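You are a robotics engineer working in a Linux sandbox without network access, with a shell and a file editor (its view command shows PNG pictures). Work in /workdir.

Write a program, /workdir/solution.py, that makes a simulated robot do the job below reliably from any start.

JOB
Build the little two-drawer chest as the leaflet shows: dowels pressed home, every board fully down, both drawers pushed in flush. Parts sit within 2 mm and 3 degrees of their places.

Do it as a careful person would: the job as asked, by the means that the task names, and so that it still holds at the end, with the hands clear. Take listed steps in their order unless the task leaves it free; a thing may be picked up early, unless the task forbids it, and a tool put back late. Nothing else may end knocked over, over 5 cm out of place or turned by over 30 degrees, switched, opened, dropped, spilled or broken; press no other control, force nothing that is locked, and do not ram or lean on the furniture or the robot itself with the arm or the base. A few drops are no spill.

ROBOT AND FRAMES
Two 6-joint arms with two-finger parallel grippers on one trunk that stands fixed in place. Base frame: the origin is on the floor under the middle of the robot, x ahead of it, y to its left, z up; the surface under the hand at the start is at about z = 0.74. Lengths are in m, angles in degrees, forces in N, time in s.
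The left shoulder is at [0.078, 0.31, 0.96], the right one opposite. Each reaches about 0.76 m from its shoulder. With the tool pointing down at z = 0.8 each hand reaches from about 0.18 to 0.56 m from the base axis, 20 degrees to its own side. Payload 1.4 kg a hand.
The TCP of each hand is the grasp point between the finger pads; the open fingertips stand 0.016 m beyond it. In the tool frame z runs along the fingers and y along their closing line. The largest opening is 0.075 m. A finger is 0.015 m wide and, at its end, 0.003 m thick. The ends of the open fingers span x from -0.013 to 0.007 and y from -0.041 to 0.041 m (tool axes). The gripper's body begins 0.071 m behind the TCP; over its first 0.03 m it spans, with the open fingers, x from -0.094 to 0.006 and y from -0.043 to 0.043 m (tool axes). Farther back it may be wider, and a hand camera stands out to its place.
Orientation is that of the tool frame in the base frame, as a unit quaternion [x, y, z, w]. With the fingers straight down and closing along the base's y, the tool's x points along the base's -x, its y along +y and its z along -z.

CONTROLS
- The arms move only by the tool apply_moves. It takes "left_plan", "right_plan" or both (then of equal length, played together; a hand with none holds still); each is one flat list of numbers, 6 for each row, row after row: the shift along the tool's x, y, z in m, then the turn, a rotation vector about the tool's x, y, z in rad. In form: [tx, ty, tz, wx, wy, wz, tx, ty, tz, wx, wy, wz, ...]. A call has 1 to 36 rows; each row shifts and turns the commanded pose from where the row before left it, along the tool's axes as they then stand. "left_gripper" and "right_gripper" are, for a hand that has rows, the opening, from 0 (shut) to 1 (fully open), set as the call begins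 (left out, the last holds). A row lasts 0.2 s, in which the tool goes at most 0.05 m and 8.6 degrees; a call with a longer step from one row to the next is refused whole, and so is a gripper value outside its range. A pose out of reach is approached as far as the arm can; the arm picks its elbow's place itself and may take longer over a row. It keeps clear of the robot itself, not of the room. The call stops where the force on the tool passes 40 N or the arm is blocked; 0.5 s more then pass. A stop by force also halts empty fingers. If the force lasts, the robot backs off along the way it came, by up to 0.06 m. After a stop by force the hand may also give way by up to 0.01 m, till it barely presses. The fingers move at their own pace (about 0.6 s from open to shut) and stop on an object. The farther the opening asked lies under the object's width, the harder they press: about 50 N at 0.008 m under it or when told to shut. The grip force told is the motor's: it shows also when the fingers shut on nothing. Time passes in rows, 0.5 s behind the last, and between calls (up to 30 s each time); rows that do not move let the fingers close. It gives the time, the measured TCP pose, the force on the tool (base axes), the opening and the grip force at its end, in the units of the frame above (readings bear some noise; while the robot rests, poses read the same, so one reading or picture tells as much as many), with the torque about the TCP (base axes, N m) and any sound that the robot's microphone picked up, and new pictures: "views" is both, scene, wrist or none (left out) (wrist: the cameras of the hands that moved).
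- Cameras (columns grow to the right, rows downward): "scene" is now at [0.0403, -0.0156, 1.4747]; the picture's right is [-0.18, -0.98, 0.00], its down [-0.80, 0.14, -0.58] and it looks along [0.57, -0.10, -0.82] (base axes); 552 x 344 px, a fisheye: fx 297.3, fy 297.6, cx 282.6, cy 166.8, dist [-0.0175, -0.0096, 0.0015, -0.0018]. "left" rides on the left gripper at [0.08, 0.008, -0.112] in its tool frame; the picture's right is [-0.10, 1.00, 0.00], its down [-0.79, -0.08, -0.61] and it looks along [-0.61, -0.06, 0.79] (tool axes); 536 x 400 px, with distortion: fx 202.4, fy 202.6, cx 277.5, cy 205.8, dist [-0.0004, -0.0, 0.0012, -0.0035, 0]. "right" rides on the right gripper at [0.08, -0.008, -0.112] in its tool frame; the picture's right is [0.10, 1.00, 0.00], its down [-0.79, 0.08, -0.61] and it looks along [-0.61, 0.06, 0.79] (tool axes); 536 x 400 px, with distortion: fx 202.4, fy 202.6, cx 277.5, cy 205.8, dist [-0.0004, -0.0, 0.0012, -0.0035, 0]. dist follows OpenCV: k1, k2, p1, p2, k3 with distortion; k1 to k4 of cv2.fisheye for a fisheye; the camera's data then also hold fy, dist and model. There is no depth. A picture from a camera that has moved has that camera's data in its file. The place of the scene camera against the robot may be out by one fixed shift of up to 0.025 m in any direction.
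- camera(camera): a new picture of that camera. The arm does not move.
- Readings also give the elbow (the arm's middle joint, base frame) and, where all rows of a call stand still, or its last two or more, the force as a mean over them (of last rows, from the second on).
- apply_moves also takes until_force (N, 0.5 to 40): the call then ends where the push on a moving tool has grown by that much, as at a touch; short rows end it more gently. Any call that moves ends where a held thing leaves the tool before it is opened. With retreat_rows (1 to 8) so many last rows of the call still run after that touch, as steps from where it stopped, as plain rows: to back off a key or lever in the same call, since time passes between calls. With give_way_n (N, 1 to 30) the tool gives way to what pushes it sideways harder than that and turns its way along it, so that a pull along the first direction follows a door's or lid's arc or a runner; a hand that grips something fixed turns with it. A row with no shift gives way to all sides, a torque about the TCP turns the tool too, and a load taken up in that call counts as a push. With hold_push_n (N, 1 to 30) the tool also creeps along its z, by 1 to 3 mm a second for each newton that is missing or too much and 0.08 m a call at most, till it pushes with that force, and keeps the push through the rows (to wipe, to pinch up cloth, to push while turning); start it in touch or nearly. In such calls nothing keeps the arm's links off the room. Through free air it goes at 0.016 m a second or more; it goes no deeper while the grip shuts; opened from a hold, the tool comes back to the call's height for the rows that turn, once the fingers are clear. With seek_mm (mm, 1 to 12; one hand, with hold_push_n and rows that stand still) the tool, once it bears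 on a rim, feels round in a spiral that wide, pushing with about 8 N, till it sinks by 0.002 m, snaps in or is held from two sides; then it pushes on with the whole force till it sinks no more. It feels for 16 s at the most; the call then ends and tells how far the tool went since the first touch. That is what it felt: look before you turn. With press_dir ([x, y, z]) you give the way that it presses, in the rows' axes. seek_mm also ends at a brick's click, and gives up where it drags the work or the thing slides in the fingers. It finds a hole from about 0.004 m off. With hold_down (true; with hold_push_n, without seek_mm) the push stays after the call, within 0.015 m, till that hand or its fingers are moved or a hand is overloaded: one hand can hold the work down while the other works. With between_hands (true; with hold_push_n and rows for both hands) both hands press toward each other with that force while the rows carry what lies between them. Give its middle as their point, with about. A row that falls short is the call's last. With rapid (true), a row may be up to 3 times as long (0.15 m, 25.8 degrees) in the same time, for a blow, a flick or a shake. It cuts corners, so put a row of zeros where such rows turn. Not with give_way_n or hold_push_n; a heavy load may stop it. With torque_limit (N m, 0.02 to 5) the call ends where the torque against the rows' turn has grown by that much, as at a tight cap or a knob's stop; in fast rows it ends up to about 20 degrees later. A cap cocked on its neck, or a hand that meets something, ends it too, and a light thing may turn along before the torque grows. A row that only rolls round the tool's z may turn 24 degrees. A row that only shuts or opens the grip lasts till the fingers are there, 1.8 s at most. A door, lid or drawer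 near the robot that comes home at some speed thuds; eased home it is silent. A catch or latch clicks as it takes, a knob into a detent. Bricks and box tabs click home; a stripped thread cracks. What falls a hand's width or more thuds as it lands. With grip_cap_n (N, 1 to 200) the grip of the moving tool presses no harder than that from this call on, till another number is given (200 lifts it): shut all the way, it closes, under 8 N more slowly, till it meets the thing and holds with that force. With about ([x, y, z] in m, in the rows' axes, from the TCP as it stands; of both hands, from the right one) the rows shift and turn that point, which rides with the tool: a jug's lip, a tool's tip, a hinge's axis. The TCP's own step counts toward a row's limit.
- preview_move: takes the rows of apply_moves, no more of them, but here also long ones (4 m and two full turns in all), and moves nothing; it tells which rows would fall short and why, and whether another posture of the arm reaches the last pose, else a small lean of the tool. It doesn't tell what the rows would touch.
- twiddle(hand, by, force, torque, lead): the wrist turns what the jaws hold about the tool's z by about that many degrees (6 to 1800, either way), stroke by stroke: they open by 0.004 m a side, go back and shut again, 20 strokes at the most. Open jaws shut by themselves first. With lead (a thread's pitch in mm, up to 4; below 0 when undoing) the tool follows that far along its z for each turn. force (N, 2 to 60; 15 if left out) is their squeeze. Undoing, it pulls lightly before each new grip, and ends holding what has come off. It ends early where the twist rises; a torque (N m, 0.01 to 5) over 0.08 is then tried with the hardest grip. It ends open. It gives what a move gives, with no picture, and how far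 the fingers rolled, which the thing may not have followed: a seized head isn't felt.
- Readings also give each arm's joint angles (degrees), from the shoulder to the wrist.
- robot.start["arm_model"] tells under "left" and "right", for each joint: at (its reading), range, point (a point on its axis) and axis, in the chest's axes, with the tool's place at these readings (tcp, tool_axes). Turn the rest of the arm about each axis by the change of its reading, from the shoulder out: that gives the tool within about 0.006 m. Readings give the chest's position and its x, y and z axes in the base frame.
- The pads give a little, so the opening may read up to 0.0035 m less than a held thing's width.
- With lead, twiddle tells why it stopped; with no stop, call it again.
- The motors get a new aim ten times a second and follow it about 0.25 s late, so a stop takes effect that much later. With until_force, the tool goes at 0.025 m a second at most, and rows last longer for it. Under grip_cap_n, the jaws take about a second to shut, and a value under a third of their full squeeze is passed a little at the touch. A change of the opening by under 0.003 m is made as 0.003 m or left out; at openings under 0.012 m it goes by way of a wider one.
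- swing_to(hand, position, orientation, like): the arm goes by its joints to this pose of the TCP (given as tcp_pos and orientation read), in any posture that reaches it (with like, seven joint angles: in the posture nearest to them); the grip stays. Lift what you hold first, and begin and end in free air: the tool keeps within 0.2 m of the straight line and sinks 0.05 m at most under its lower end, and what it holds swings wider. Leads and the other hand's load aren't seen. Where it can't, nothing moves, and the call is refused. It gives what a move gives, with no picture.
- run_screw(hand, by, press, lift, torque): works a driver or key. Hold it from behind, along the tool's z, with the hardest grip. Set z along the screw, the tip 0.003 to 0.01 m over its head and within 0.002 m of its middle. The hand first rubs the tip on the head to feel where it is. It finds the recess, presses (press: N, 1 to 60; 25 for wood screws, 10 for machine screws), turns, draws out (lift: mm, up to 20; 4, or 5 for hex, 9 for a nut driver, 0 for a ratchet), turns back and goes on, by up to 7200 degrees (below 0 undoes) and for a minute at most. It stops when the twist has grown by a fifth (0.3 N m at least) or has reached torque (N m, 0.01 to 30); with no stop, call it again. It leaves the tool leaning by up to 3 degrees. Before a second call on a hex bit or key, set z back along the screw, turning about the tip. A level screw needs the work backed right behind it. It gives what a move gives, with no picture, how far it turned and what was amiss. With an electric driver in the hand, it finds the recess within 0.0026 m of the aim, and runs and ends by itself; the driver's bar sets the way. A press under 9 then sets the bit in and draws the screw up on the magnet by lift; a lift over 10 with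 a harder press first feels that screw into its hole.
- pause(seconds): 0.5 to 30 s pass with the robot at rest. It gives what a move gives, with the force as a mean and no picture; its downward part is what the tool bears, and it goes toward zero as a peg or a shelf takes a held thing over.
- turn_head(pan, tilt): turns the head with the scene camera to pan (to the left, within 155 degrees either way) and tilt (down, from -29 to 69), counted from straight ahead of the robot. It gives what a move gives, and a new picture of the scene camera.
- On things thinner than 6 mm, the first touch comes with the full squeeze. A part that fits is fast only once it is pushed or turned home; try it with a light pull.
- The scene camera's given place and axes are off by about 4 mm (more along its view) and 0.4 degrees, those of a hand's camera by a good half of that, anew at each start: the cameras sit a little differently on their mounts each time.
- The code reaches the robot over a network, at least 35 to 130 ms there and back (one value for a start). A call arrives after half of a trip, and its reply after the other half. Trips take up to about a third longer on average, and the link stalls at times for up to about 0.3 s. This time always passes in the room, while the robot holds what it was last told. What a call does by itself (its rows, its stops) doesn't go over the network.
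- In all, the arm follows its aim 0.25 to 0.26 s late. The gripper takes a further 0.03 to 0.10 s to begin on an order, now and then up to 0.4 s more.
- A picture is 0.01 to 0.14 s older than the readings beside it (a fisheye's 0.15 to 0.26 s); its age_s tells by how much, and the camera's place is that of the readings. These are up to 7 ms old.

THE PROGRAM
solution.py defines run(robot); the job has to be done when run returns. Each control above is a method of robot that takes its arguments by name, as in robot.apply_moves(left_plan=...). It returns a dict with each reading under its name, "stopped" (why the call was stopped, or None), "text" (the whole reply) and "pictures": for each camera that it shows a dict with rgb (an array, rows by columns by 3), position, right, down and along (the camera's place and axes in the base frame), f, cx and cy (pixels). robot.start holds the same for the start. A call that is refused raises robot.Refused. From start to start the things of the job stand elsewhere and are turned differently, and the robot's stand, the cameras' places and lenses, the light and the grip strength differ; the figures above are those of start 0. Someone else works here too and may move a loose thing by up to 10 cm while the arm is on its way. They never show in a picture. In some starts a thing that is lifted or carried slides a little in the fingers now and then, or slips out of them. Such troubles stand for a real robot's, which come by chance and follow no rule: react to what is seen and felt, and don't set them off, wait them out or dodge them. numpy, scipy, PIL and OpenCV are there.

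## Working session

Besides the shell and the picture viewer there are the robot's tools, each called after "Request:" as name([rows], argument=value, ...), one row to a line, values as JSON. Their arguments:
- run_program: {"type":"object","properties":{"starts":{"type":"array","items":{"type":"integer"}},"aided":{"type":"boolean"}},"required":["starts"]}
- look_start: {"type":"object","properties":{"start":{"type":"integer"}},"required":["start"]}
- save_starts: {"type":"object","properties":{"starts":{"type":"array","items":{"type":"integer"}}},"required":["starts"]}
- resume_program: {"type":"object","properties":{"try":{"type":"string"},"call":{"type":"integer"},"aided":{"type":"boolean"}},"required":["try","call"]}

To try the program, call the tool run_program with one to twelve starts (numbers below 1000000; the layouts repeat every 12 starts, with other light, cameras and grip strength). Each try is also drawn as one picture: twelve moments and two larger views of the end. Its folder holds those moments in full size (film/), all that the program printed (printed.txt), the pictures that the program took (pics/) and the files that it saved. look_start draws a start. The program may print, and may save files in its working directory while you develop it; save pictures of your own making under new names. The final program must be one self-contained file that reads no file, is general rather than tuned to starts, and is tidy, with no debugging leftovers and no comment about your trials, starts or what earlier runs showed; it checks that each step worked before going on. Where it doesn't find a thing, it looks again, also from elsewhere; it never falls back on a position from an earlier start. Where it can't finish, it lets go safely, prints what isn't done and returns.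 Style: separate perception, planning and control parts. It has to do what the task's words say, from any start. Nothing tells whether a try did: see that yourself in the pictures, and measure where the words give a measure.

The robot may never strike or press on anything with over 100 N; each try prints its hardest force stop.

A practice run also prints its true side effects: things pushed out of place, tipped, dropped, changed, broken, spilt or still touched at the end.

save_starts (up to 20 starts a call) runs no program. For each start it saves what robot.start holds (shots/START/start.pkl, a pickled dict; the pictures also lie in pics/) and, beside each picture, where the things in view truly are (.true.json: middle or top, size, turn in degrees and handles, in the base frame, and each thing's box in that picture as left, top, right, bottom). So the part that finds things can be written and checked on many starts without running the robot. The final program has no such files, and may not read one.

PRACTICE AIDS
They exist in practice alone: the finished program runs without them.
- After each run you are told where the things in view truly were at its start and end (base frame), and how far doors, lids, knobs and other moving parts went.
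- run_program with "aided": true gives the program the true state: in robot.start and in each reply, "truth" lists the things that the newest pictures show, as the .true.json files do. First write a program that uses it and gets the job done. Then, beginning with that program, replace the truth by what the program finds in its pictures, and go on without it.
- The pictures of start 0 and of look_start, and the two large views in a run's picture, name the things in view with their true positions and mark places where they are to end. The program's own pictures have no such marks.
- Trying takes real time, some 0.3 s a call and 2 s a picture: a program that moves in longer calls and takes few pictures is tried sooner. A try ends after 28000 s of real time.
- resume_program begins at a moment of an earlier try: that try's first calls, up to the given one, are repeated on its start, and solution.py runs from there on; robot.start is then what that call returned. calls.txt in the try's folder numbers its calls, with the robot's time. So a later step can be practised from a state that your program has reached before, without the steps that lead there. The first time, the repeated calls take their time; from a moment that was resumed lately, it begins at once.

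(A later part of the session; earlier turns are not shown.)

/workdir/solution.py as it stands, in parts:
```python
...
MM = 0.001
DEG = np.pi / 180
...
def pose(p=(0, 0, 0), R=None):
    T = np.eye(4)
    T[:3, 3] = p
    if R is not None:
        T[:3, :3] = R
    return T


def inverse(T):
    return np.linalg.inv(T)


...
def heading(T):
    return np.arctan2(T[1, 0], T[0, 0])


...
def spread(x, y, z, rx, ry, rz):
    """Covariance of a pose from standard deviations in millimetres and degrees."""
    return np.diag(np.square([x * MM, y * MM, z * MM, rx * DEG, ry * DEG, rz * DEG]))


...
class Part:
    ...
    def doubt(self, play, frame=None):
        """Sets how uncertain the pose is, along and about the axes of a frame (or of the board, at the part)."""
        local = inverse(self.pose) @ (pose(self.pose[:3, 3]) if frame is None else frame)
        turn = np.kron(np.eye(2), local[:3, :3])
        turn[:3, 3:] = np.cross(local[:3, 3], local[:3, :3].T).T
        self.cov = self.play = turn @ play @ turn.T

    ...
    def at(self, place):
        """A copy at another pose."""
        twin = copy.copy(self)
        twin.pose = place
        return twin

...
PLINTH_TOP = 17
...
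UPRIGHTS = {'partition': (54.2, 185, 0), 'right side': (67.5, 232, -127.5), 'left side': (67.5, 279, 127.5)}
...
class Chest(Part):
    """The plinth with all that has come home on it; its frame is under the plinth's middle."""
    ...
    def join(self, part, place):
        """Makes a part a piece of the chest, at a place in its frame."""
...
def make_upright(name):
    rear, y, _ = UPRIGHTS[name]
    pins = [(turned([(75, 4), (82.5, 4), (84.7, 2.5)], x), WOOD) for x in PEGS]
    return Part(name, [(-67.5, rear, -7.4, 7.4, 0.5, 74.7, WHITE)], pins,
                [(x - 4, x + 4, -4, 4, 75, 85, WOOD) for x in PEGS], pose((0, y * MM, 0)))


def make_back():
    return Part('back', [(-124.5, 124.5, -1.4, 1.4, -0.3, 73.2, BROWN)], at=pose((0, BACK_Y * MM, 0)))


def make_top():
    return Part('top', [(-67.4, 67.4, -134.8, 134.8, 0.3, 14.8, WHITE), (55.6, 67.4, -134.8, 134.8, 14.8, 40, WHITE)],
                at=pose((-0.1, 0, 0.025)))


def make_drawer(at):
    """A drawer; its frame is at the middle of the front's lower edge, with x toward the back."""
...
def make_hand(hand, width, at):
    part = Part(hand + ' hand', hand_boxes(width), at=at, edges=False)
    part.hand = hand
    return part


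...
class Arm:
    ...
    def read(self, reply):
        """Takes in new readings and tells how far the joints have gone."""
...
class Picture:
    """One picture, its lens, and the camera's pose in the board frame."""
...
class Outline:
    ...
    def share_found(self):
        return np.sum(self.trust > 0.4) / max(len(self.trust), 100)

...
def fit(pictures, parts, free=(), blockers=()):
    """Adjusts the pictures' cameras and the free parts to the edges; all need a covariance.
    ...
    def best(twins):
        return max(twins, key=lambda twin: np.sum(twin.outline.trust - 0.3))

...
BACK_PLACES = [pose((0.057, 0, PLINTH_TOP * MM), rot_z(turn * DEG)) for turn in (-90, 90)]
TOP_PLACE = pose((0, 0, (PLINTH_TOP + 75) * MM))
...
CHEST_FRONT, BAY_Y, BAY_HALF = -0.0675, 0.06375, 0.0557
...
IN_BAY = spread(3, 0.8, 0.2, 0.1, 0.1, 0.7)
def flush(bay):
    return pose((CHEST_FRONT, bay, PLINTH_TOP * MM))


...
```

View /tmp/c.png

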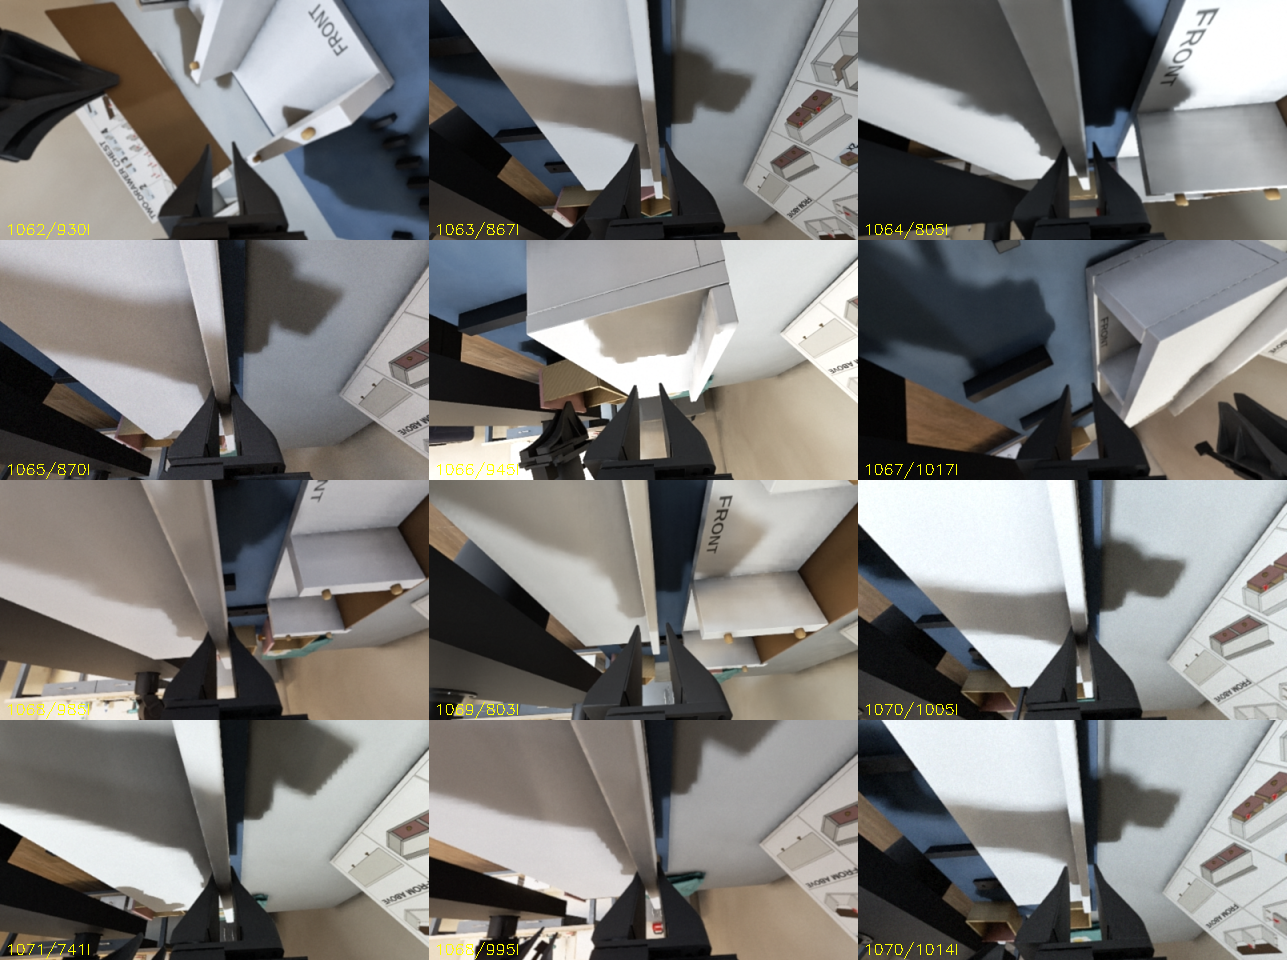

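```bash
cd /workdir; ls -t dev | head -8; for f in $(ls -t dev | head -5); do echo "== $f"; head -c 2500 dev/$f; done; python3 dev/sheet.py 061 4 0.6 1062/955l 1062/965l 1062/975l 1063/845l 1063/855l 1065/850l 1065/858l 1066/895l 1066/905l 1066/915l 1067/980l 1067/990l; cp /tmp/a.png /tmp/c.png; python3 dev/sheet.py 062 4 0.6 1070/990l 1070/997l 1071/722l 1071/730l; python3 -c "
import cv2,numpy as np
cv2.imwrite('/tmp/c.png',np.vstack([cv2.imread('/tmp/c.png'),cv2.imread('/tmp/a.png')]))"; for s in 1058 1063 1064; do ls runs/061_start$s/pics/*.png | tail -n 42 | xargs -n1 basename | tr '\n' ' ' | sed 's/.png//g;s/_left/l/g;s/_right/r/g'; echo; done
```

```text
sheet.py
tl.py
y11.py
pm.py
mock.py
y10.py
y9.py
hooks.py
== sheet.py
import sys,glob,json,os,numpy as np,cv2
pre,cols,sc=sys.argv[1],int(sys.argv[2]),float(sys.argv[3]); ims=[]
for a in sys.argv[4:]:
    a,*c=a.split(':'); s,n=a.split('/'); cam={'l':'left','r':'right','s':'scene','x':''}[n[-1]]; n=int(n[:-1])
    fs=sorted((int(os.path.basename(f).split('_')[0]),f) for f in glob.glob(f'/workdir/runs/{pre}_start{s}/pics/*{cam}.png'))
    k,f=next(x for x in fs if x[0]>=n); im=cv2.imread(f)
    x,y,w,h=map(int,c[0].split(',')) if c else (0,0,536,300); im=im[y:y+h,x:x+w]
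    im=cv2.resize(im,None,fx=sc,fy=sc,interpolation=cv2.INTER_AREA if sc<1 else cv2.INTER_CUBIC); cv2.putText(im,f'{s}/{k}{os.path.basename(f).split("_")[1][0]}',(5,im.shape[0]-6),0,0.5,(0,255,255),1); ims.append(im)
H=max(i.shape[0] for i in ims);W=max(i.shape[1] for i in ims)
ims=[cv2.copyMakeBorder(i,0,H-i.shape[0],0,W-i.shape[1],0) for i in ims]
while len(ims)%cols: ims.append(np.zeros_like(ims[0]))
cv2.imwrite('/tmp/a.png',np.vstack([np.hstack(ims[r:r+cols]) for r in range(0,len(ims),cols)]))
== tl.py
import sys,glob,json,os,numpy as np,cv2
runs=sorted(glob.glob(f'/workdir/runs/{sys.argv[1]}*'))
W=1300;H=80
im=np.full((H*len(runs),W,3),255,np.uint8)
for k,r in enumerate(runs):
    cv2.line(im,(0,k*H),(W,k*H),(0,0,0),1); cv2.putText(im,r[-4:],(2,k*H+12),0,0.4,(0,0,0),1)
    for f in glob.glob(r+'/pics/*.json'):
        n,c=os.path.basename(f)[:-5].split('_')[:2]
        if c=='scene': continue
        d=json.load(open(f)); y=d['position'][1]
        cv2.circle(im,(int(n),int(k*H+H/2-y*70)),1,(255,0,0) if c=='left' else (0,0,255),-1)
for x in range(0,W,100): cv2.line(im,(x,0),(x,im.shape[0]),(200,200,200),1); cv2.putText(im,str(x),(x+2,im.shape[0]-3),0,0.4,(0,0,0),1)
cv2.imwrite('/tmp/a.png',im)
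== y11.py
def prepare(j):
    j.dowelling.empty=[(-42,0)]
    for hole in HOLES:
        if hole!=(-42,0): j.world.chest.join(make_dowel(np.eye(4)),pose(np.array([*hole, PLINTH_TOP]) * MM + DOWEL_END - DOWEL_SINKS * UP))
wrap(Dowelling,'reach_under',before=lambda s:say('== reach_under',[show(d) for d in s.world.loose_dowels()]))
def run(robot):
    robot.start.update(robot.apply_moves(left_plan=[0.0]*6,right_plan=[0.0]*6,views='wrist'))
    stages(robot,[prepare,lambda j:j.persist(j.dowelling.advance,lambda:not j.dowelling.empty,5,14)])
== pm.py
import sys,cv2,numpy as np,glob
run,cols,sc=sys.argv[1],int(sys.argv[2]),float(sys.argv[3]); ims=[]
for a in sys.argv[4:]:
    n,*c=a.split(':'); f=sorted(glob.glob(f'/workdir/runs/{run}/pics/{int(n.rstrip("lrs")):03d}_{n[-1] if n[-1] in "lrs" else "?"}*.png'))[0]; im=cv2.imread(f)
    if c: x,y,w,h=map(int,c[0].split(',')); im=im[y:y+h,x:x+w]
    im=cv2.resize(im,None,fx=sc,fy=sc,interpolation=cv2.INTER_AREA if sc<1 else cv2.INTER_CUBIC); cv2.putText(im,n,(5,im.shape[0]-6),0,0.5,(0,255,255),1); ims.append(im)
H=max(i.shape[0] for i in ims);W=max(i.shape[1] for i in ims)
ims=[cv2.copyMakeBorder(i,0,H-i.shape[0],0,W-i.shape[1],0) for i in ims]
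while len(ims)%cols: ims.append(np.zeros_like(ims[0]))
cv2.imwrite('/tmp/a.png',np.vstack([np.hstack(ims[r:r+cols]) for r in range(0,len(ims),cols)]))
== mock.py
# usage: python3 dev/mock.py layouts... : runs solution.py (dev build) against a kinematic stand-in
import sys,os,pickle
exec(compile(open('/workdir/solution.py').read(),'/workdir/solution.py','exec'))
LAY=pickle.load(open('/tmp/lay.pkl','rb'))
class Mock:
    class Refused(Exception): pass
    def __init__(s,st):
        s.B,s.T,A,s.seats=LAY[st]; s.q={h:A[h]['q'] for h in HANDS}; s.w={h:0.075 for h in HANDS}; s.t=0; s.shut=0.006; s.sink=0.012
        s.start=s.reply(); s.start['pictures']={h:s.pic(h) for h in HANDS}
    def pic(s,h):
        T=forward(s.q[h],h)@s.seats[h]
        return dict(rgb=np.zeros((400,536,3),np.uint8),f=202,cx=277,cy=205,position=T[:3,3],right=T[:3,0],down=T[:3,1],along=T[:3,2])
    def reply(s):
        r={'t':s.t,'stopped':None,'truth':[]}
        for h in HANDS:
            pl,_,T=chain(s.q[h],h); q=s.q[h]/DEG; sd=-1 if h=='left' else 1
            r.update({h+'_tcp_pos':T[:3,3],h+'_orientation':Rotation.from_matrix(T[:3,:3]).as_quat(),h+'_elbow':pl[2],h+'_width':s.w[h],h+'_wrist_force':[0,0,0],h+'_grasp_force':0,
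              h+'_joint angles':[sd*q[0],q[1],0,q[2],q[3],sd*q[4]+90,sd*q[5]]})
        return r
    def apply_moves(s,**k):
        out={}
        for h in HANDS:
            if h+'_plan' in k:
                rows=np.reshape(k[h+'_plan'],(-1,6)); T=forward(s.q[h],h)
                assert 1<=len(rows)<=36 and np.all(np.isfinite(rows)),rows
                if np.linalg.norm(rows[:,:3],axis=1).max()>0.05 or np.linalg.norm(rows[:,3:],axis=1).max()>8.6*DEG: raise s.Refused('long row')
                if 'hold_push_n' in k: rows=np.vstack([rows,np.r_[np.array(k['press_dir'])*s.sink,0,0,0]]); out['heard']='snap'
                for row in rows:
                    T=T@step_pose(row); q=backward(T,h)
                    if joint_room(q)<-4.5*DEG or apply(T,np.array([[.1,y,-.138] for y in (-.022,.022)]))[:,0].min()<0.155 and 0.1<abs(T[1,3])<0.45: out[h+' hand out of reach']=str(q/DEG); break
                    s.q[h]=q
                if h+'_gripper' in k: s.w[h]=k[h+'_gripper']*0.075 or s.shut
        s.t+=0.2*len(rows)+0.6; return {**s.reply(),**out}
    def swing_to(s,**k): s.t+=0.8; return s.reply()
    def pause(s,seconds): s.t+=seconds; return s.reply()
def m_begin(sv):
    r=P.robot; w=sv.world; sv.cal.set_board(r.B,0,0)
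    sv.rig.follow({h:np.linspace(sv.rig.arms[h].q,parked(h),8)[1:] for h in HANDS},0.04)
    for t in r.T:
        if 'drawer' in t['name']: w.drawers.append(make_drawer(inverse(r.B)@pose([*t['cent895l 900l 902l 905r 907r 909r 912r 914r 916r 920r 922r 924r 929r 933r 937r 939r 945r 947r 952r 955r 959r 962r 964l 964r 969l 969r 972l 972r 975l 975r 979l 979r 983l 983r 984l 984r 992l 992r 997l 997r 999l 999r 
855r 858l 858r 867l 867r 870l 872l 875r 879r 881r 884r 886r 889r 891l 891r 897l 897r 910r 912r 915l 919l 926l 931l 937r 941l 945l 948l 951l 953l 955l 957l 957r 961l 961r 975l 977l 979l 983l 990l 992l 994l 998r 
846r 851r 854r 857r 859r 861l 861r 869l 869r 881r 883r 885r 892r 900r 902r 906r 909r 912r 914r 916r 920r 922r 925r 928r 931r 933r 935r 937l 937r 941l 941r 954r 956r 959l 962l 964l 972r 975l 978l 982r 984r 990r 
```

View /tmp/c.png

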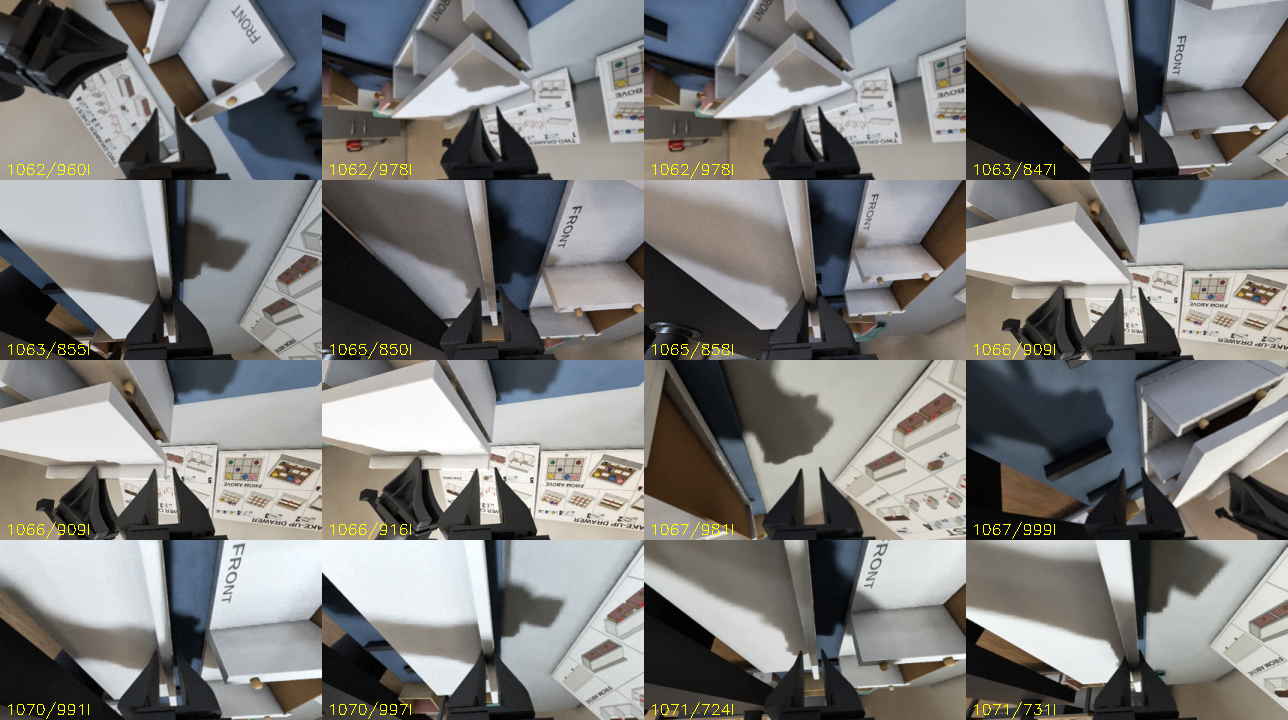

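```bash
cd /workdir; for s in 1058 1063 1064 1057; do ls runs/061_start$s/pics/*.png | xargs -n1 basename | sort -n | tail -n 42 | tr '\n' ' ' | sed 's/.png//g;s/_left/l/g;s/_right/r/g'; echo; done; grep -n "def vantage" -A42 src/h_planner.py; sed -n 255,392p src/d_vision.py; grep -n "def make_drawer" -A22 src/b_kit.py
```

```text
1249l 1249r 1252l 1252r 1266l 1269r 1272l 1277l 1286r 1293l 1298l 1300l 1304l 1306l 1311l 1314l 1316l 1320l 1322l 1325l 1327l 1330l 1333l 1335l 1337l 1337r 1341l 1341r 1354l 1357l 1359l 1365l 1373l 1376l 1381l 1383l 1386l 1390r 1392r 1397r 1413l 1414r 
870l 872l 875r 879r 881r 884r 886r 889r 891l 891r 897l 897r 910r 912r 915l 919l 926l 931l 937r 941l 945l 948l 951l 953l 955l 957l 957r 961l 961r 975l 977l 979l 983l 990l 992l 994l 998r 1000r 1004r 1020l 1021r 1023l 
854r 857r 859r 861l 861r 869l 869r 881r 883r 885r 892r 900r 902r 906r 909r 912r 914r 916r 920r 922r 925r 928r 931r 933r 935r 937l 937r 941l 941r 954r 956r 959l 962l 964l 972r 975l 978l 982r 984r 990r 1009l 1010r 
1073r 1078l 1087r 1091l 1095l 1101r 1103r 1106r 1108r 1113r 1115r 1117r 1122r 1125l 1130l 1134l 1137l 1139l 1141l 1143l 1143r 1149l 1149r 1162l 1165l 1167l 1172l 1181l 1183l 1186l 1190r 1192r 1194r 1212l 1213r 1216l 1218l 1221l 1224l 1229l 1234l 1240l 
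508:    def vantage(self, hand, part, way=()):
509-        """The tool pose whose camera best tells how a part stands to the chest, and the doubt that is left.
510-
511-        It keeps clear of the hand that holds the part, on their way through some places.
512-        """
513-        tools = [place @ inverse(part.grip) for place in (part.pose, *way)] if part.hand else []
514-        tools += [raised(tool, 0.045) for tool in tools[-1:]]
515-        busy = [make_hand(part.hand, 0.03, tool) for tool in tools]
516-        joints = [q for q in (self.cal.joints(part.hand, tool) for tool in tools) if np.all(np.isfinite(q))]
517-        own, chest = (apply(thing.pose, thing.shell(0.04)) for thing in (part, self.world.chest))
518-        points = np.vstack([own, chest[np.argsort(Solids([part]).distance(chest, 0.2))[:len(own)]]])
519-        lens, best = copy.copy(self.lenses[hand]), (None, np.inf)
520-        obstacles = self.things() + busy + [part.at(place) for place in (part.pose, *way)]
521-        options = self.viewpoints(hand, points, np.ones(len(points)), obstacles)
522-        options = (tool for tool, _ in options if not joints or self.apart(hand, [self.cal.joints(hand, tool)], joints) > 0.03)
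523-        for tool in itertools.islice(options, 50):
524-            lens.pose = tool @ inverse(self.cal.fingers[hand])
525-            blockers = self.things([part, self.world.chest]) + busy[:1] + [make_hand(hand, self.arms[hand].width, tool)]
526-            best = min(best, (tool, foresee(lens, part, self.world.chest, blockers)), key=lambda option: option[1])
527-        return best


def solve_offsets(J, offsets, weights, noise, mean, cov, widths, starts):
    """The robust step that lays the pieces on their edges, and its information matrix."""
    prior = np.linalg.inv(cov)
    trials = [np.zeros(len(mean))]
    if starts:
        draws = np.random.default_rng(0).standard_normal((starts, len(mean))) @ np.linalg.cholesky(cov).T + mean
        scores = agreement(offsets, weights, draws @ J.T, widths[0]).max(axis=2).sum(axis=1)
        trials += list(draws[np.argsort(-scores)[:5]])
    best = None
    rows = np.arange(len(J))
    for step in trials:
        for width in widths:
            for _ in range(2):
                support = agreement(offsets, weights, J @ step, width)
                choice = support.argmax(axis=1)
                trust = support[rows, choice] / (support.sum(axis=1) + 0.12)
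                scale = trust / (noise ** 2 + max(width - 0.7, 0) ** 2)
                information = J.T @ (J * scale[:, None])
                step = np.linalg.solve(information + prior, J.T @ (scale * offsets[rows, choice]) + prior @ mean)
        score = 3 * trust.sum() - 0.5 * (step - mean) @ prior @ (step - mean)
        if best is None or score > best[0]:
            best = score, step, information, trust
    return best[1:]


def fit(pictures, parts, free=(), blockers=()):
    """Adjusts the pictures' cameras and the free parts to the edges; all need a covariance.

    A held part rides on the camera of its hand, another on its base.  Returns for each part
    the number of pieces of outline that were looked for and the number found.
    """
    blocks = list(pictures) + list(free)
    cameras = {picture.hand: picture for picture in pictures}
    carrier = {id(part): cameras.get(part.hand) if part.hand else part.base for part in list(parts) + list(blockers)}
    size = 6 * len(blocks)
    cov = np.zeros((size, size))
    for i, block in enumerate(blocks):
        cov[6 * i:6 * i + 6, 6 * i:6 * i + 6] = block.cov
    total = np.zeros(size)
    reach = None
    for _ in range(4):
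        solids = Solids(list(parts) + list(blockers), bulk=False)
        outlines = [Outline(picture, parts, solids) for picture in pictures]
        J = np.zeros((sum(len(o.owner) for o in outlines), size))
        first = 0
        for outline in outlines:
            rows = slice(first, first + len(outline.owner))
            first = rows.stop
            for i, block in enumerate(blocks):
                rides = np.array([part is block or carrier[id(part)] is block for part in parts], float)
                sign = rides[outline.owner] - (block is outline.picture)
                J[rows, 6 * i:6 * i + 6] = sign[:, None] * outline.jacobian(block.pose)
        owner = np.concatenate([o.owner for o in outlines])
        if len(J) == 0:
            trust, information = np.zeros(0), 0
            break
        if reach is None:
            doubts = np.sqrt(np.sum(J @ cov * J, axis=1))
            doubt = max(np.percentile(doubts[owner == i], 80) for i in np.unique(owner))
            reach = int(np.clip(2.5 * doubt + 2, 4, 36))
        offsets, weights = map(np.concatenate, zip(*(outline.search(reach) for outline in outlines)))
        noise = np.concatenate([outline.noise for outline in outlines])
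        widths = np.geomspace(np.clip(reach / 4, 1.2, 4), 0.7, 3 if reach <= 4 else 5)
        starts = 0 if reach <= 5 else min(25 * reach, 600)
        step, information, trust = solve_offsets(J, offsets, weights, noise, -total, cov, widths, starts)
        total += step
        for i, block in enumerate(blocks):
            before, block.pose = block.pose, block.pose @ step_pose(step[6 * i:6 * i + 6])
            for part in list(parts) + list(blockers):
                if carrier[id(part)] is block:
                    part.pose = block.pose @ inverse(before) @ part.pose
        moved = np.abs(J @ step).max()
        if moved < 0.7 and reach <= 6:
            break
        reach = 4 if moved < 8 else 6
    after = np.linalg.inv(information + np.linalg.inv(cov))
    for i, block in enumerate(blocks):
        block.cov = after[6 * i:6 * i + 6, 6 * i:6 * i + 6]
    first = 0
    for outline in outlines:
        outline.trust = trust[first:first + len(outline.owner)]
        outline.picture.outline = outline
        first += len(outline.owner)
    return {part: (int(np.sum(owner == i)), int(np.sum(trust[owner == i] > 0.4))) for i, part in enumerate(parts)}


def refine(pictures, parts, free, blockers):
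    """Fits, but keeps only what the edges bear out.  Returns the parts that were found."""
    before = {part: (part.pose, part.cov) for part in free}
    for part in free:
        part.stir(0.1)
    counts = fit(pictures, parts, free, blockers)
    seen = [part for part, (looked, found) in counts.items() if found >= max(6, 0.5 * looked)]
    for picture in pictures:
        found = (picture.outline.trust > 0.4) & np.array([part in seen for part in parts])[picture.outline.owner]
        picture.sound, picture.counts = found.sum() >= max(6, 0.36 * len(found)), counts
    for part in free:
        if part not in seen:
            part.pose, part.cov = before[part]
    return seen


def bearings(picture, parts, hand):
    """Fits a hand's camera whose pose is in great doubt from starts all round; gives the copy of its picture that fits best."""
    def trial(start):
        twin = copy.copy(picture)
        twin.pose = start
        fit([twin], parts, (), [hand.at(start @ inverse(picture.pose) @ hand.pose)])
        return twin

    def best(twins):
        return max(twins, key=lambda twin: np.sum(twin.outline.trust - 0.3))

    shifts = itertools.product((-0.03, 0, 0.03), (-0.05, -0.025, 0, 0.025, 0.05), (0,))
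    fitted = best(trial(shifted(picture.pose, shift)) for shift in shifts)
    for step in np.random.default_rng(0).multivariate_normal(np.zeros(6), 2 * picture.cov, 60):
        if fitted.outline.share_found() < 0.75:
            fitted = best([fitted, trial(picture.pose @ step_pose(step))])
    return fitted


def seek(pictures, part, others):
    """A clearly better pose, somewhat further afield, for a part whose outline was hardly found; or None."""
    looked, found = pictures[0].counts[part]
    if part.boxes and looked >= 14 and found < 0.68 * looked:
        for size in (3,) if part.base else (3, 9):
            twin = part.at(part.pose)
            twin.stir(size)
            wanted, got = fit(list(map(copy.copy, pictures)), [twin], [twin], list(map(copy.copy, others)))[twin]
            slid = np.linalg.norm((twin.pose - part.pose) @ inverse(part.grip)[:, 3]) if part.hand else 0
            if got > max(0.58 * wanted, 1.15 * found + 4) and slid < 0.03:
                return twin.pose
    return None


def likeliest(picture, part, others, starts, play):
129:def make_drawer(at):
130-    """A drawer; its frame is at the middle of the front's lower edge, with x toward the back."""
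131-    boxes = [(0, 7.8, -55.1, 55.1, 0.5, 72.8, PINK),
132-             (7.8, 116.5, -55.1, -50.2, 0, 62.8, WOOD), (7.8, 116.5, 50.2, 55.1, 0, 62.8, WOOD),
133-             (113.7, 118.7, -52.5, 52.5, 0, 62.8, WOOD), (7.8, 113.7, -50.2, 50.2, 0, 4.2, WOOD)]
134-    knob = turned([(-20, 5), (-16, 8.5), (-12, 4.5)])[:, ::-1] + [0, 0, 39]
135-    return Part('drawer', boxes, [(knob, WOOD)], [(-20, 0, -8.5, 8.5, 30.5, 47.5, WOOD)], at)
136-
137-
138-def make_dowel(at):
139-    """A dowel; its frame is in its middle, with z along it."""
140-    shape = turned([(-15, 2.6), (-13.3, 4), (13.3, 4), (15, 2.6)])
141-    return Part('dowel', rounds=[(shape, WOOD)], bulk=[(-3.8, 3.8, -3.8, 3.8, -15, 15, WOOD)], at=at)
142-
143-
144-def make_room():
145-    """The table, and the space taken by the leaflets and by things beside the board."""
146-    return Part('room', [(-215, 600, -900, 900, -60, TABLE, GREY)], edges=False, bulk=[
147-        (265, 600, -900, 900, TABLE, 260, OTHER),
148-        (-215, 270, 395, 900, TABLE, 70, OTHER), (-215, 270, -900, -395, TABLE, 70, OTHER)])
149-
150-
151-def make_trunk(at):
```

```bash
cd /workdir; python3 dev/sheet.py 061 3 0.8 1058/1311l 1058/1314l 1058/1316l 1058/1381l 1058/1383l 1058/1386l 1063/979l 1063/990l 1063/994l 1064/928r 1064/975l 1064/978l 1058/1298l 1058/1304l 1058/1306l
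```

```text
(no output)
```

View /tmp/a.png

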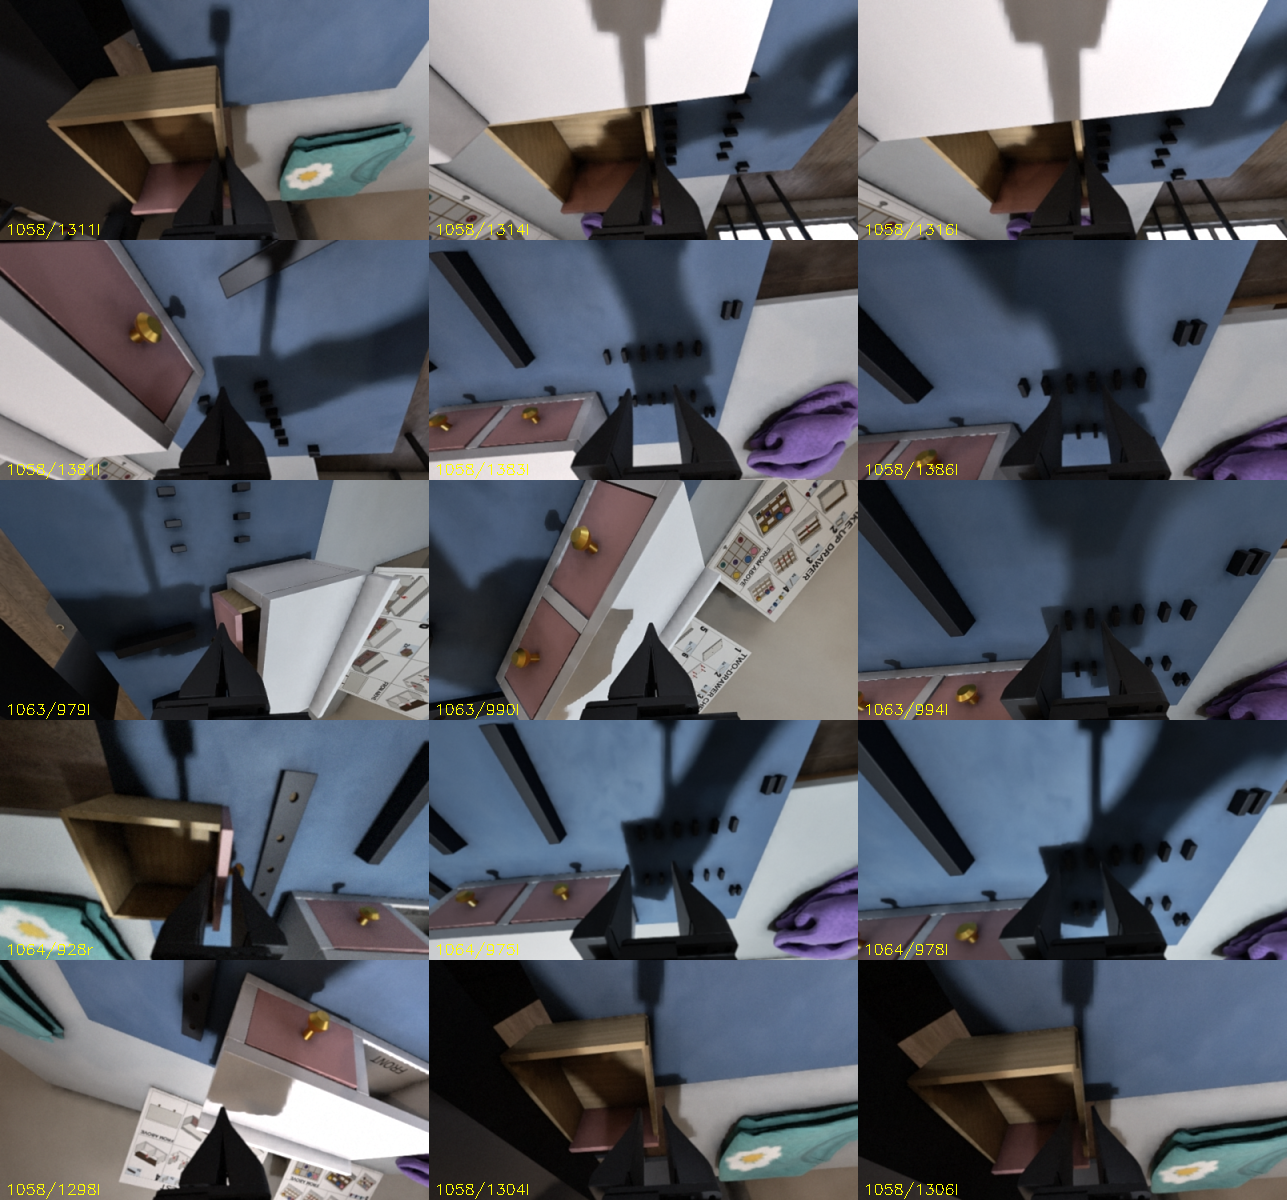

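```bash
cd /workdir; sed -n 1,128p src/b_kit.py | grep -v '^\s*$' | sed -n 8,125p; grep -n "^class Picture" -A48 src/d_vision.py; grep -n "def foresee" -A18 src/d_vision.py; grep -n "^class World" -A40 src/b_kit.py; grep -n "def look" -A40 src/i_control.py
```

```text
    Its outline comes from boxes and from round pieces (pins, holes); the bulk lists further
    boxes that only take up room.  The play is the covariance of the ways in which it can shift.
    A held part has a hand, and a grip: its pose in that tool's frame; if it is only to be set
    down elsewhere, that place is its errand.  A part that has been put on the chest has that
    for its base, until it is found to be home.  A fallen one is to be set upright first.
    """
    def __init__(self, name, boxes=(), rounds=(), bulk=(), at=None, edges=True):
        self.name = name
        self.boxes, self.bulk = ([(np.array(b[0:6:2]) * MM, np.array(b[1:6:2]) * MM, b[6]) for b in group]
                                 for group in (boxes, bulk))
        self.rounds = [(points * MM, colour) for points, colour in rounds]
        self.edges = edges
        self.pose = self.taken_from = np.eye(4) if at is None else at
        self.cov, self.play = spread(0.4, 0.4, 0.2, 0.1, 0.1, 0.2), RESTING
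        self.hand = self.grip = self.errand = self.base = None
        self.home = self.lost = self.fallen = False
    def doubt(self, play, frame=None):
        """Sets how uncertain the pose is, along and about the axes of a frame (or of the board, at the part)."""
        local = inverse(self.pose) @ (pose(self.pose[:3, 3]) if frame is None else frame)
        turn = np.kron(np.eye(2), local[:3, :3])
        turn[:3, 3:] = np.cross(local[:3, 3], local[:3, :3].T).T
        self.cov = self.play = turn @ play @ turn.T
    def stir(self, size):
        """Allows for the part having shifted by so many times its play."""
        self.cov = self.cov + size ** 2 * self.play
    def rest(self, level):
        """Takes the part to stand upright on a level."""
        self.pose, self.fallen = pose([*self.pose[:2, 3], level], rot_z(heading(self.pose))), False
        self.doubt(RESTING)
    def at(self, place):
        """A copy at another pose."""
        twin = copy.copy(self)
        twin.pose = place
        return twin
    def middle(self):
        """The middle of its first box, in its own frame."""
        return np.mean(self.boxes[0][:2], axis=0)
    def shell(self, spacing=0.015):
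        """Points all over the part, in its own frame."""
        return np.vstack([surface(lo, hi, spacing) for lo, hi, _ in self.boxes + self.bulk])
def turned(profile, x=0.0, y=0.0):
    """Points on an upright round piece; the profile lists (height, radius)."""
    a = np.arange(16) * np.pi / 8
    return np.vstack([np.c_[x + r * np.cos(a), y + r * np.sin(a), np.full(16, z)] for z, r in profile])
PEGS = (-42, 30)
PLINTH_TOP = 17
HOLES = [(x, y) for y in (-127.5, 0, 127.5) for x in PEGS]
HOLDER_Y = -178
HOLDER_HOLES = [(x, HOLDER_Y) for x in (-100, -60, -20, 20, 60, 100)]
UPRIGHTS = {'partition': (54.2, 185, 0), 'right side': (67.5, 232, -127.5), 'left side': (67.5, 279, 127.5)}
BACK_Y = 322
RACKS = [(y, 40, 8) for _, y, _ in UPRIGHTS.values()] + [(BACK_Y, 75, 2)]
TABLE = -9
RAILS = (-150, -50)
def make_board():
    """The work board with all that is fixed to it: a dowel holder, rails and clips."""
    rails = [(*RAILS, y - 6, y + 6, 0, 25, BLACK) for y in (-70, 70)]
    clips = [(a * x - 8, a * x + 8, y + b * (half + 3) - 3, y + b * (half + 3) + 3, 0, 16, BLACK)
             for y, x, half in RACKS for a in (-1, 1) for b in (-1, 1)]
    boxes = [(-180, 180, -350.3, 350.3, -8, -0.7, BLUE), (-120, 120, -193.3, -163, 0.5, 11.3, BLACK)]
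    return Part('work board', boxes, bulk=rails + clips)
class Chest(Part):
    """The plinth with all that has come home on it; its frame is under the plinth's middle."""
    def __init__(self):
        holes = [(turned([(PLINTH_TOP, 4.2)], x, y), BLACK) for x, y in HOLES]
        super().__init__('chest', [(-67.4, 67.4, -134.8, 134.8, 2.5, 16.8, WHITE)], holes, at=pose((0.085, 0, 0)))
    def join(self, part, place):
        """Makes a part a piece of the chest, at a place in its frame."""
        boxes, bulk = ([(*np.sort(apply(place, [lo, hi]), axis=0), colour) for lo, hi, colour in group]
                       for group in (part.boxes, part.bulk))
        bare = [(points, colour) for points, colour in self.rounds
                if not any(np.all((lo < points.mean(axis=0)) & (points.mean(axis=0) < hi)) for lo, hi, _ in boxes + bulk)]
        self.rounds = bare + [(apply(place, points), colour) for points, colour in part.rounds]
        self.boxes, self.bulk, part.home = self.boxes + boxes, self.bulk + bulk, True
    def pegs(self):
        """The dowels, pins and knobs alone."""
        twin = self.at(self.pose)
        twin.boxes = []
        return twin
def make_upright(name):
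    rear, y, _ = UPRIGHTS[name]
    pins = [(turned([(75, 4), (82.5, 4), (84.7, 2.5)], x), WOOD) for x in PEGS]
    return Part(name, [(-67.5, rear, -7.4, 7.4, 0.5, 74.7, WHITE)], pins,
                [(x - 4, x + 4, -4, 4, 75, 85, WOOD) for x in PEGS], pose((0, y * MM, 0)))
def make_back():
    return Part('back', [(-124.5, 124.5, -1.4, 1.4, -0.3, 73.2, BROWN)], at=pose((0, BACK_Y * MM, 0)))
def make_top():
    return Part('top', [(-67.4, 67.4, -134.8, 134.8, 0.3, 14.8, WHITE), (55.6, 67.4, -134.8, 134.8, 14.8, 40, WHITE)],
                at=pose((-0.1, 0, 0.025)))
13:class Picture:
14-    """One picture, its lens, and the camera's pose in the board frame."""
15-
16-    def __init__(self, data, hand=None):
17-        self.hand = hand
18-        self.rgb = data['rgb'].astype(np.float32)
19-        self.size = np.array(self.rgb.shape[1::-1])
20-        self.focal = np.array([data['f'], data.get('fy', data['f'])])
21-        self.centre = np.array([data['cx'], data['cy']])
22-        self.dist = np.r_[data.get('dist', ()), np.zeros(5)][:5]
23-        self.fisheye = data.get('model') == 'fisheye'
24-        u, _, v = np.linalg.svd(np.array([data['right'], data['down'], data['along']]).T)
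25-        self.given = pose(data['position'], u @ v)
26-        self.pose = self.given
27-        self.cov = self.solids = self.free = self.outline = self.counts = None
28-        self.blockers, self.sound = [], False
29-
30-    def bend(self, xy):
31-        r2 = np.sum(xy * xy, axis=-1, keepdims=True)
32-        if self.fisheye:
33-            r = np.sqrt(r2) + 1e-12
34-            angle = np.arctan(r)
35-            return xy * angle * np.polyval(np.r_[self.dist[3::-1], 1], angle ** 2) / r
36-        k1, k2, p1, p2, k3 = self.dist
37-        p = np.array([p2, p1])
38-        return xy * (1 + r2 * (k1 + r2 * (k2 + r2 * k3)) + 2 * (xy @ p)[..., None]) + p * r2
39-
40-    def project(self, points):
41-        """Pixels and depths of points of the board frame."""
42-        local = (points - self.pose[:3, 3]) @ self.pose[:3, :3]
43-        depth = local[..., 2]
44-        xy = np.clip(local[..., :2] / np.maximum(depth, 1e-4)[..., None], -8, 8)
45-        return self.bend(xy) * self.focal + self.centre, depth
46-
47-    def rays(self, pixels):
48-        """Directions through pixels, scaled to unit depth."""
49-        bent = (np.asarray(pixels, float) - self.centre) / self.focal
50-        if self.fisheye:
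51-            r = np.linalg.norm(bent, axis=-1, keepdims=True) + 1e-12
52-            angle = r
53-            for _ in range(4):
54-                angle = r / np.polyval(np.r_[self.dist[3::-1], 1], angle ** 2)
55-            xy = bent * np.tan(np.minimum(angle, 1.5)) / r
56-        else:
57-            xy = bent
58-            for _ in range(3):
59-                xy = xy + bent - self.bend(xy)
60-        return np.concatenate([xy, np.ones_like(xy[..., :1])], axis=-1) @ self.pose[:3, :3].T
61-
421:def foresee(picture, part, base, blockers):
422-    """How uncertain the corners of a part would be against a base, going by one picture that is yet to be taken."""
423-    outline = Outline(picture, [part, base], Solids([part, base, *blockers], bulk=False))
424-    noise = np.hypot(outline.noise, 0.3 * MM * np.linalg.norm(outline.slope, axis=1))
425-    J = outline.jacobian(part.pose) / (noise * np.where(outline.sides[:, 0] == outline.sides[:, 1], 2, 1))[:, None]
426-    prior = np.linalg.inv(part.play + spread(1.5, 1.5, 1.5, 0.5, 0.5, 0.5) * (1 if part.hand else 0.2))
427-    cov = sum(np.linalg.inv(J[outline.owner == i].T @ J[outline.owner == i] + prior) for i in (0, 1))
428-    levers = np.array([np.c_[np.eye(3), np.cross(np.eye(3), corner).T] for corner in part.shell(1.0)])
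429-    return np.sqrt(np.einsum('nij,jk,nik->n', levers, cov, levers).mean())
157:class World:
158-    """What is known of the things on the table."""
159-
160-    def __init__(self):
161-        self.room, self.board, self.chest = make_room(), make_board(), Chest()
162-        self.uprights = [make_upright(name) for name in UPRIGHTS]
163-        self.back, self.top = make_back(), make_top()
164-        self.drawers, self.dowels = [], []
165-
166-    def parts(self):
167-        """The work board, and all that can move on it."""
168-        parts = [self.board, self.chest, *self.uprights, self.back, self.top, *self.drawers, *self.dowels]
169-        return [part for part in parts if not part.home]
170-
171-    def besides(self, part):
172-        return [rest for rest in self.parts() if rest is not part]
173-
174-    def spare_hands(self):
175-        """The hands that hold nothing bigger than a dowel."""
176-        return [hand for hand in HANDS if self.load(hand) in (None, *self.dowels)]
177-
178-    def loose_dowels(self):
179-        return [dowel for dowel in self.dowels if not dowel.hand]
180-
181-    def lost(self):
182-        return [part for part in self.parts() if part.lost and not part.hand]
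183-
184-    def load(self, hand):
185-        return next((part for part in self.parts() if part.hand == hand), None)
231:    def look(self, *hands):
232-        """Takes pictures, also with an onlooker's camera, and refines all by them; tells the pictures and the parts seen."""
233-        pictures = self.pictures(*hands, *[self.onlooker] * (self.onlooker not in (None, *hands)))
234-        blockers = [self.world.room] + [self.plan.hand(hand) for hand in HANDS]
235-        tools = {hand: self.tool(hand) for hand in HANDS}
236-        parts = self.world.parts()
237-        seen = observe(pictures, parts, blockers)
238-        for picture in pictures:
239-            picture.blockers, picture.solids = blockers, Solids(parts + blockers[1:])
240-            tools[picture.hand] = picture.pose @ self.cal.fingers[picture.hand]
241-            if picture.sound:
242-                self.cal.learn(picture.hand, self.arms[picture.hand].q, self.arms[picture.hand].sense, picture)
243-        for part in seen:
244-            if part.hand:
245-                part.grip = inverse(tools[part.hand]) @ part.pose
246-        self.carry()
247-        return pictures, seen
```

```bash
cd /workdir; cat runs/061_start1058/pics/1298_left.json; grep -n "join(" src/*.py | grep -v "', '"; grep -n "^[A-Z_, ]* = " src/m_carcass.py; grep -n "def viewpoints" -A36 src/h_planner.py
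```

```text
{"position": [0.2853, 0.0611, 0.9513], "right": [-0.2214, 0.9495, -0.2225], "down": [0.2623, 0.2777, 0.9242], "along": [0.9392, 0.1462, -0.3106], "f": 202.4, "cx": 277.5, "cy": 205.8, "fy": 202.6, "dist": [-0.0004, -0.0, 0.0012, -0.0035, 0], "model": "radial", "age_s": 0.071}src/b_kit.py:97:    def join(self, part, place):
src/l_dowels.py:316:            chest.join(dowel, home)
src/m_carcass.py:249:                return self.chest.join(part, place)
src/n_drawers.py:114:            self.chest.join(drawer, flush(self.bay))
8:BACK_PLACES = [pose((0.057, 0, PLINTH_TOP * MM), rot_z(turn * DEG)) for turn in (-90, 90)]
9:TOP_PLACE = pose((0, 0, (PLINTH_TOP + 75) * MM))
10:BACK_FEET = np.array([[-0.1245, 0, 0], [0.1245, 0, 0]])
11:SEATED = spread(0.5, 0.5, 2, 0.6, 1, 0.25)
12:FAR_SIDE = {'left': -1, 'right': 1}
14:UPRIGHT_SPOTS = [(x, 0, 0.075) for x in (-0.02, 0.008)]
15:BACK_SPOTS = [(x, 0, 0.073) for x in (-0.07, 0.07)]
16:TOP_SPOTS = [(-0.006, y, 0.015) for y in (-0.11, 0, 0.11)]
466:    def viewpoints(self, hand, points, weights, obstacles):
467-        """Free tool poses whose camera frames some weighted points, and the points' worth from there; the best come first."""
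468-        count, base = 700, self.cal.board()
469-        aims = points[self.random.choice(len(points), count, p=weights / weights.sum())]
470-        draws = self.random.uniform([-70, -10, -100, 0.12], [70, 55, 100, 0.27], (count, 4))
471-        seat = inverse(self.cal.fingers[hand])
472-        tools = []
473-        for aim, (swing, tilt, roll, distance) in zip(aims, draws):
474-            outward = aim - apply(inverse(base), SHOULDER[hand])
475-            R = tool_axes(np.arctan2(outward[1], outward[0]) + swing * DEG, tilt * DEG, roll * DEG)
476-            ray = unit([*self.random.uniform([-0.8, -0.6], [0.8, 0.6]), 1])
477-            tools.append(pose(aim - R @ apply(seat, distance * ray), R))
478-        tools = np.array(tools)
479-        joints = self.cal.joints(hand, tools)
480-        tools, joints = (values[joint_room(joints) > 3 * DEG] for values in (tools, joints))
481-        local = apply(inverse(tools @ seat), points)
482-        framed = np.all(np.abs(local[..., :2]) < [1.15, 0.85] * local[..., 2:], axis=-1)
483-        worth = framed * weights * np.minimum(1, 0.18 / np.maximum(np.linalg.norm(local, axis=-1), 0.01)) ** 2
484-        worth *= np.exp(-0.15 * np.linalg.norm(joints - self.arms[hand].q, axis=1))[:, None]
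485-        space = Space(obstacles, self.world.load(hand))
486-        for i in np.argsort(-worth.sum(axis=1)):
487-            if space.clearance(tools[i], self.arms[hand].width) > 0.02:
488-                yield tools[i], worth[i]
489-
490-    def view(self, hand, points, weights, floor, taken=()):
491-        """The tool pose over a floor whose camera shows most of some weighted points, and how much that is.
492-
493-        It differs from those of the pictures that have been taken.
494-        """
495-        best = None, 0
496-        options = (option for option in self.viewpoints(hand, points, weights, self.things()) if option[0][2, 3] > floor)
497-        for tool, worth in itertools.islice(options, 40):
498-            if worth.sum() <= best[1]:
499-                break
500-            eye = (tool @ inverse(self.cal.fingers[hand]))[:3, 3]
501-            solids = Solids(self.things()[1:] + [make_hand(hand, self.arms[hand].width, tool)])
502-            gain = worth[solids.cast(eye, points - eye)[0] > 0.98].sum()
```

```bash
cd /workdir; cat > dev/z1.py <<'EOF'
import sys,glob,json,os,time
exec(compile(open('/workdir/solution.py').read(),'solution.py','exec'))
import cv2
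def chest_model():
    c=Chest()
    for n,(rear,_,y) in UPRIGHTS.items(): c.join(make_upright(n),pose((0,y*MM,PLINTH_TOP*MM)))
    c.join(make_back(),BACK_PLACES[0]); c.join(make_top(),TOP_PLACE); return c
def load(pre,s,n):
    f=glob.glob(f'/workdir/runs/{pre}_start{s}/pics/{int(n[:-1]):03d}_{n[-1]}*.png')[0]
    d=json.load(open(f[:-4]+'.json')); d['rgb']=cv2.imread(f)[...,::-1].copy(); return Picture(d,{'l':'left','r':'right'}[n[-1]])
def locate(p,y):
    c=chest_model(); best=None
    ds=[make_drawer(None) for _ in (0,1)]
    hand=make_hand(p.hand,0.0,p.given@inverse(pose((0.08,0,-0.112))))
    for x in (0.425,0.445,0.465,0.49):
      for dy in (-0.012,0.012):
        c2=c.at(pose((x,y+dy,0.748))); q=copy.copy(p); q.cov=spread(8,8,8,2.5,2.5,2.5)
        dd=[d.at(c2.pose@flush(b)) for d,b in zip(ds,(-BAY_Y,BAY_Y))]
        fit([q],[c2]+dd,(),[])
        sc=np.sum(q.outline.trust-0.3)
        if best is None or sc>best[0]: best=sc,q,c2,dd
    return best
if __name__=='__main__':
  for a in sys.argv[1:]:
    pre,s,n,y=a.split('/'); p=load(pre,s,n); t=time.time()
    sc,q,c,dd=locate(p,float(y))
    print(a,'score',round(sc),q.outline.share_found().round(2),'cam',(inverse(c.pose)@q.pose)[:3,3].round(3),round(time.time()-t,1))
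    for d in dd:
        out=[]
        for deeper in (-0.003,-0.0015,0,0.0025):
            tw=d.at(d.pose@pose((deeper,0,0))); tw.doubt(IN_BAY); r=copy.copy(q); r.cov=spread(1,1,1,.3,.3,.3)
            res=fit([r],[c,tw],[tw],[o for o in dd if o is not d])
            L=inverse(c.pose)@tw.pose
            out.append(f'{(L[0,3]-CHEST_FRONT)*1e3:5.1f} {heading(L)/DEG:4.1f} {res[tw]} {r.outline.trust.sum():.0f}')
        print('   ',' | '.join(out))
EOF
python3 dev/sheet.py 061 4 0.6 1064/900r 1064/902r 1064/906r 1064/972r 1063/912r 1063/926l 1063/931l 1063/937r 1064/892r 1064/964l 1057/1091l 1057/1181l
timeout 200 python3 dev/z1.py 061/1058/1298l/0.2 061/1058/1381l/0.2 061/1063/990l/0.168 061/1064/972r/-0.015; grep -h -o "" /dev/null
```

```text
061/1058/1298l/0.2 score 64 0.84 cam [-0.163 -0.138  0.201] 0.4
     -1.1  1.3 (49, 37) 115 |  -1.3  1.6 (45, 35) 114 |  -1.1  1.3 (49, 37) 116 |  -1.3  1.6 (45, 36) 113
      2.7 -0.4 (21, 18) 102 |   2.7 -0.4 (21, 18) 102 |   2.7 -0.2 (17, 15) 98 |   2.7 -0.4 (21, 18) 102
061/1058/1381l/0.2 score 50 0.82 cam [-0.166  0.058  0.158] 0.3
     -3.0  0.0 (0, 0) 66 |  -1.5  0.0 (0, 0) 66 |   0.0  0.0 (0, 0) 66 |   2.5  0.0 (0, 0) 66
      0.2 -1.1 (55, 32) 94 |   0.2 -1.1 (56, 33) 96 |  -0.4 -0.7 (61, 38) 103 |  -1.0  1.5 (57, 42) 99
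061/1063/990l/0.168 score 69 0.82 cam [-0.175  0.053  0.2  ] 0.4
     -0.4 -0.8 (37, 32) 120 |  -0.4 -0.8 (35, 30) 117 |  -0.5 -0.8 (39, 34) 122 |  -0.2 -0.4 (30, 20) 109
      0.0 -1.0 (41, 27) 114 |   1.5  1.3 (40, 25) 109 |   0.4 -1.0 (38, 24) 110 |   1.2  1.2 (40, 32) 117
061/1064/972r/-0.015 score 50 0.76 cam [-0.182  0.087  0.198] 0.3
     -2.5 -0.6 (13, 13) 76 |  -2.5 -0.6 (13, 13) 76 |  -2.1 -0.6 (17, 15) 80 |   3.2  0.5 (6, 5) 71
     -1.8  0.8 (50, 40) 96 |  -0.2 -0.6 (47, 35) 100 |  -0.2 -0.6 (47, 36) 98 |  -0.2 -0.5 (49, 34) 101
```

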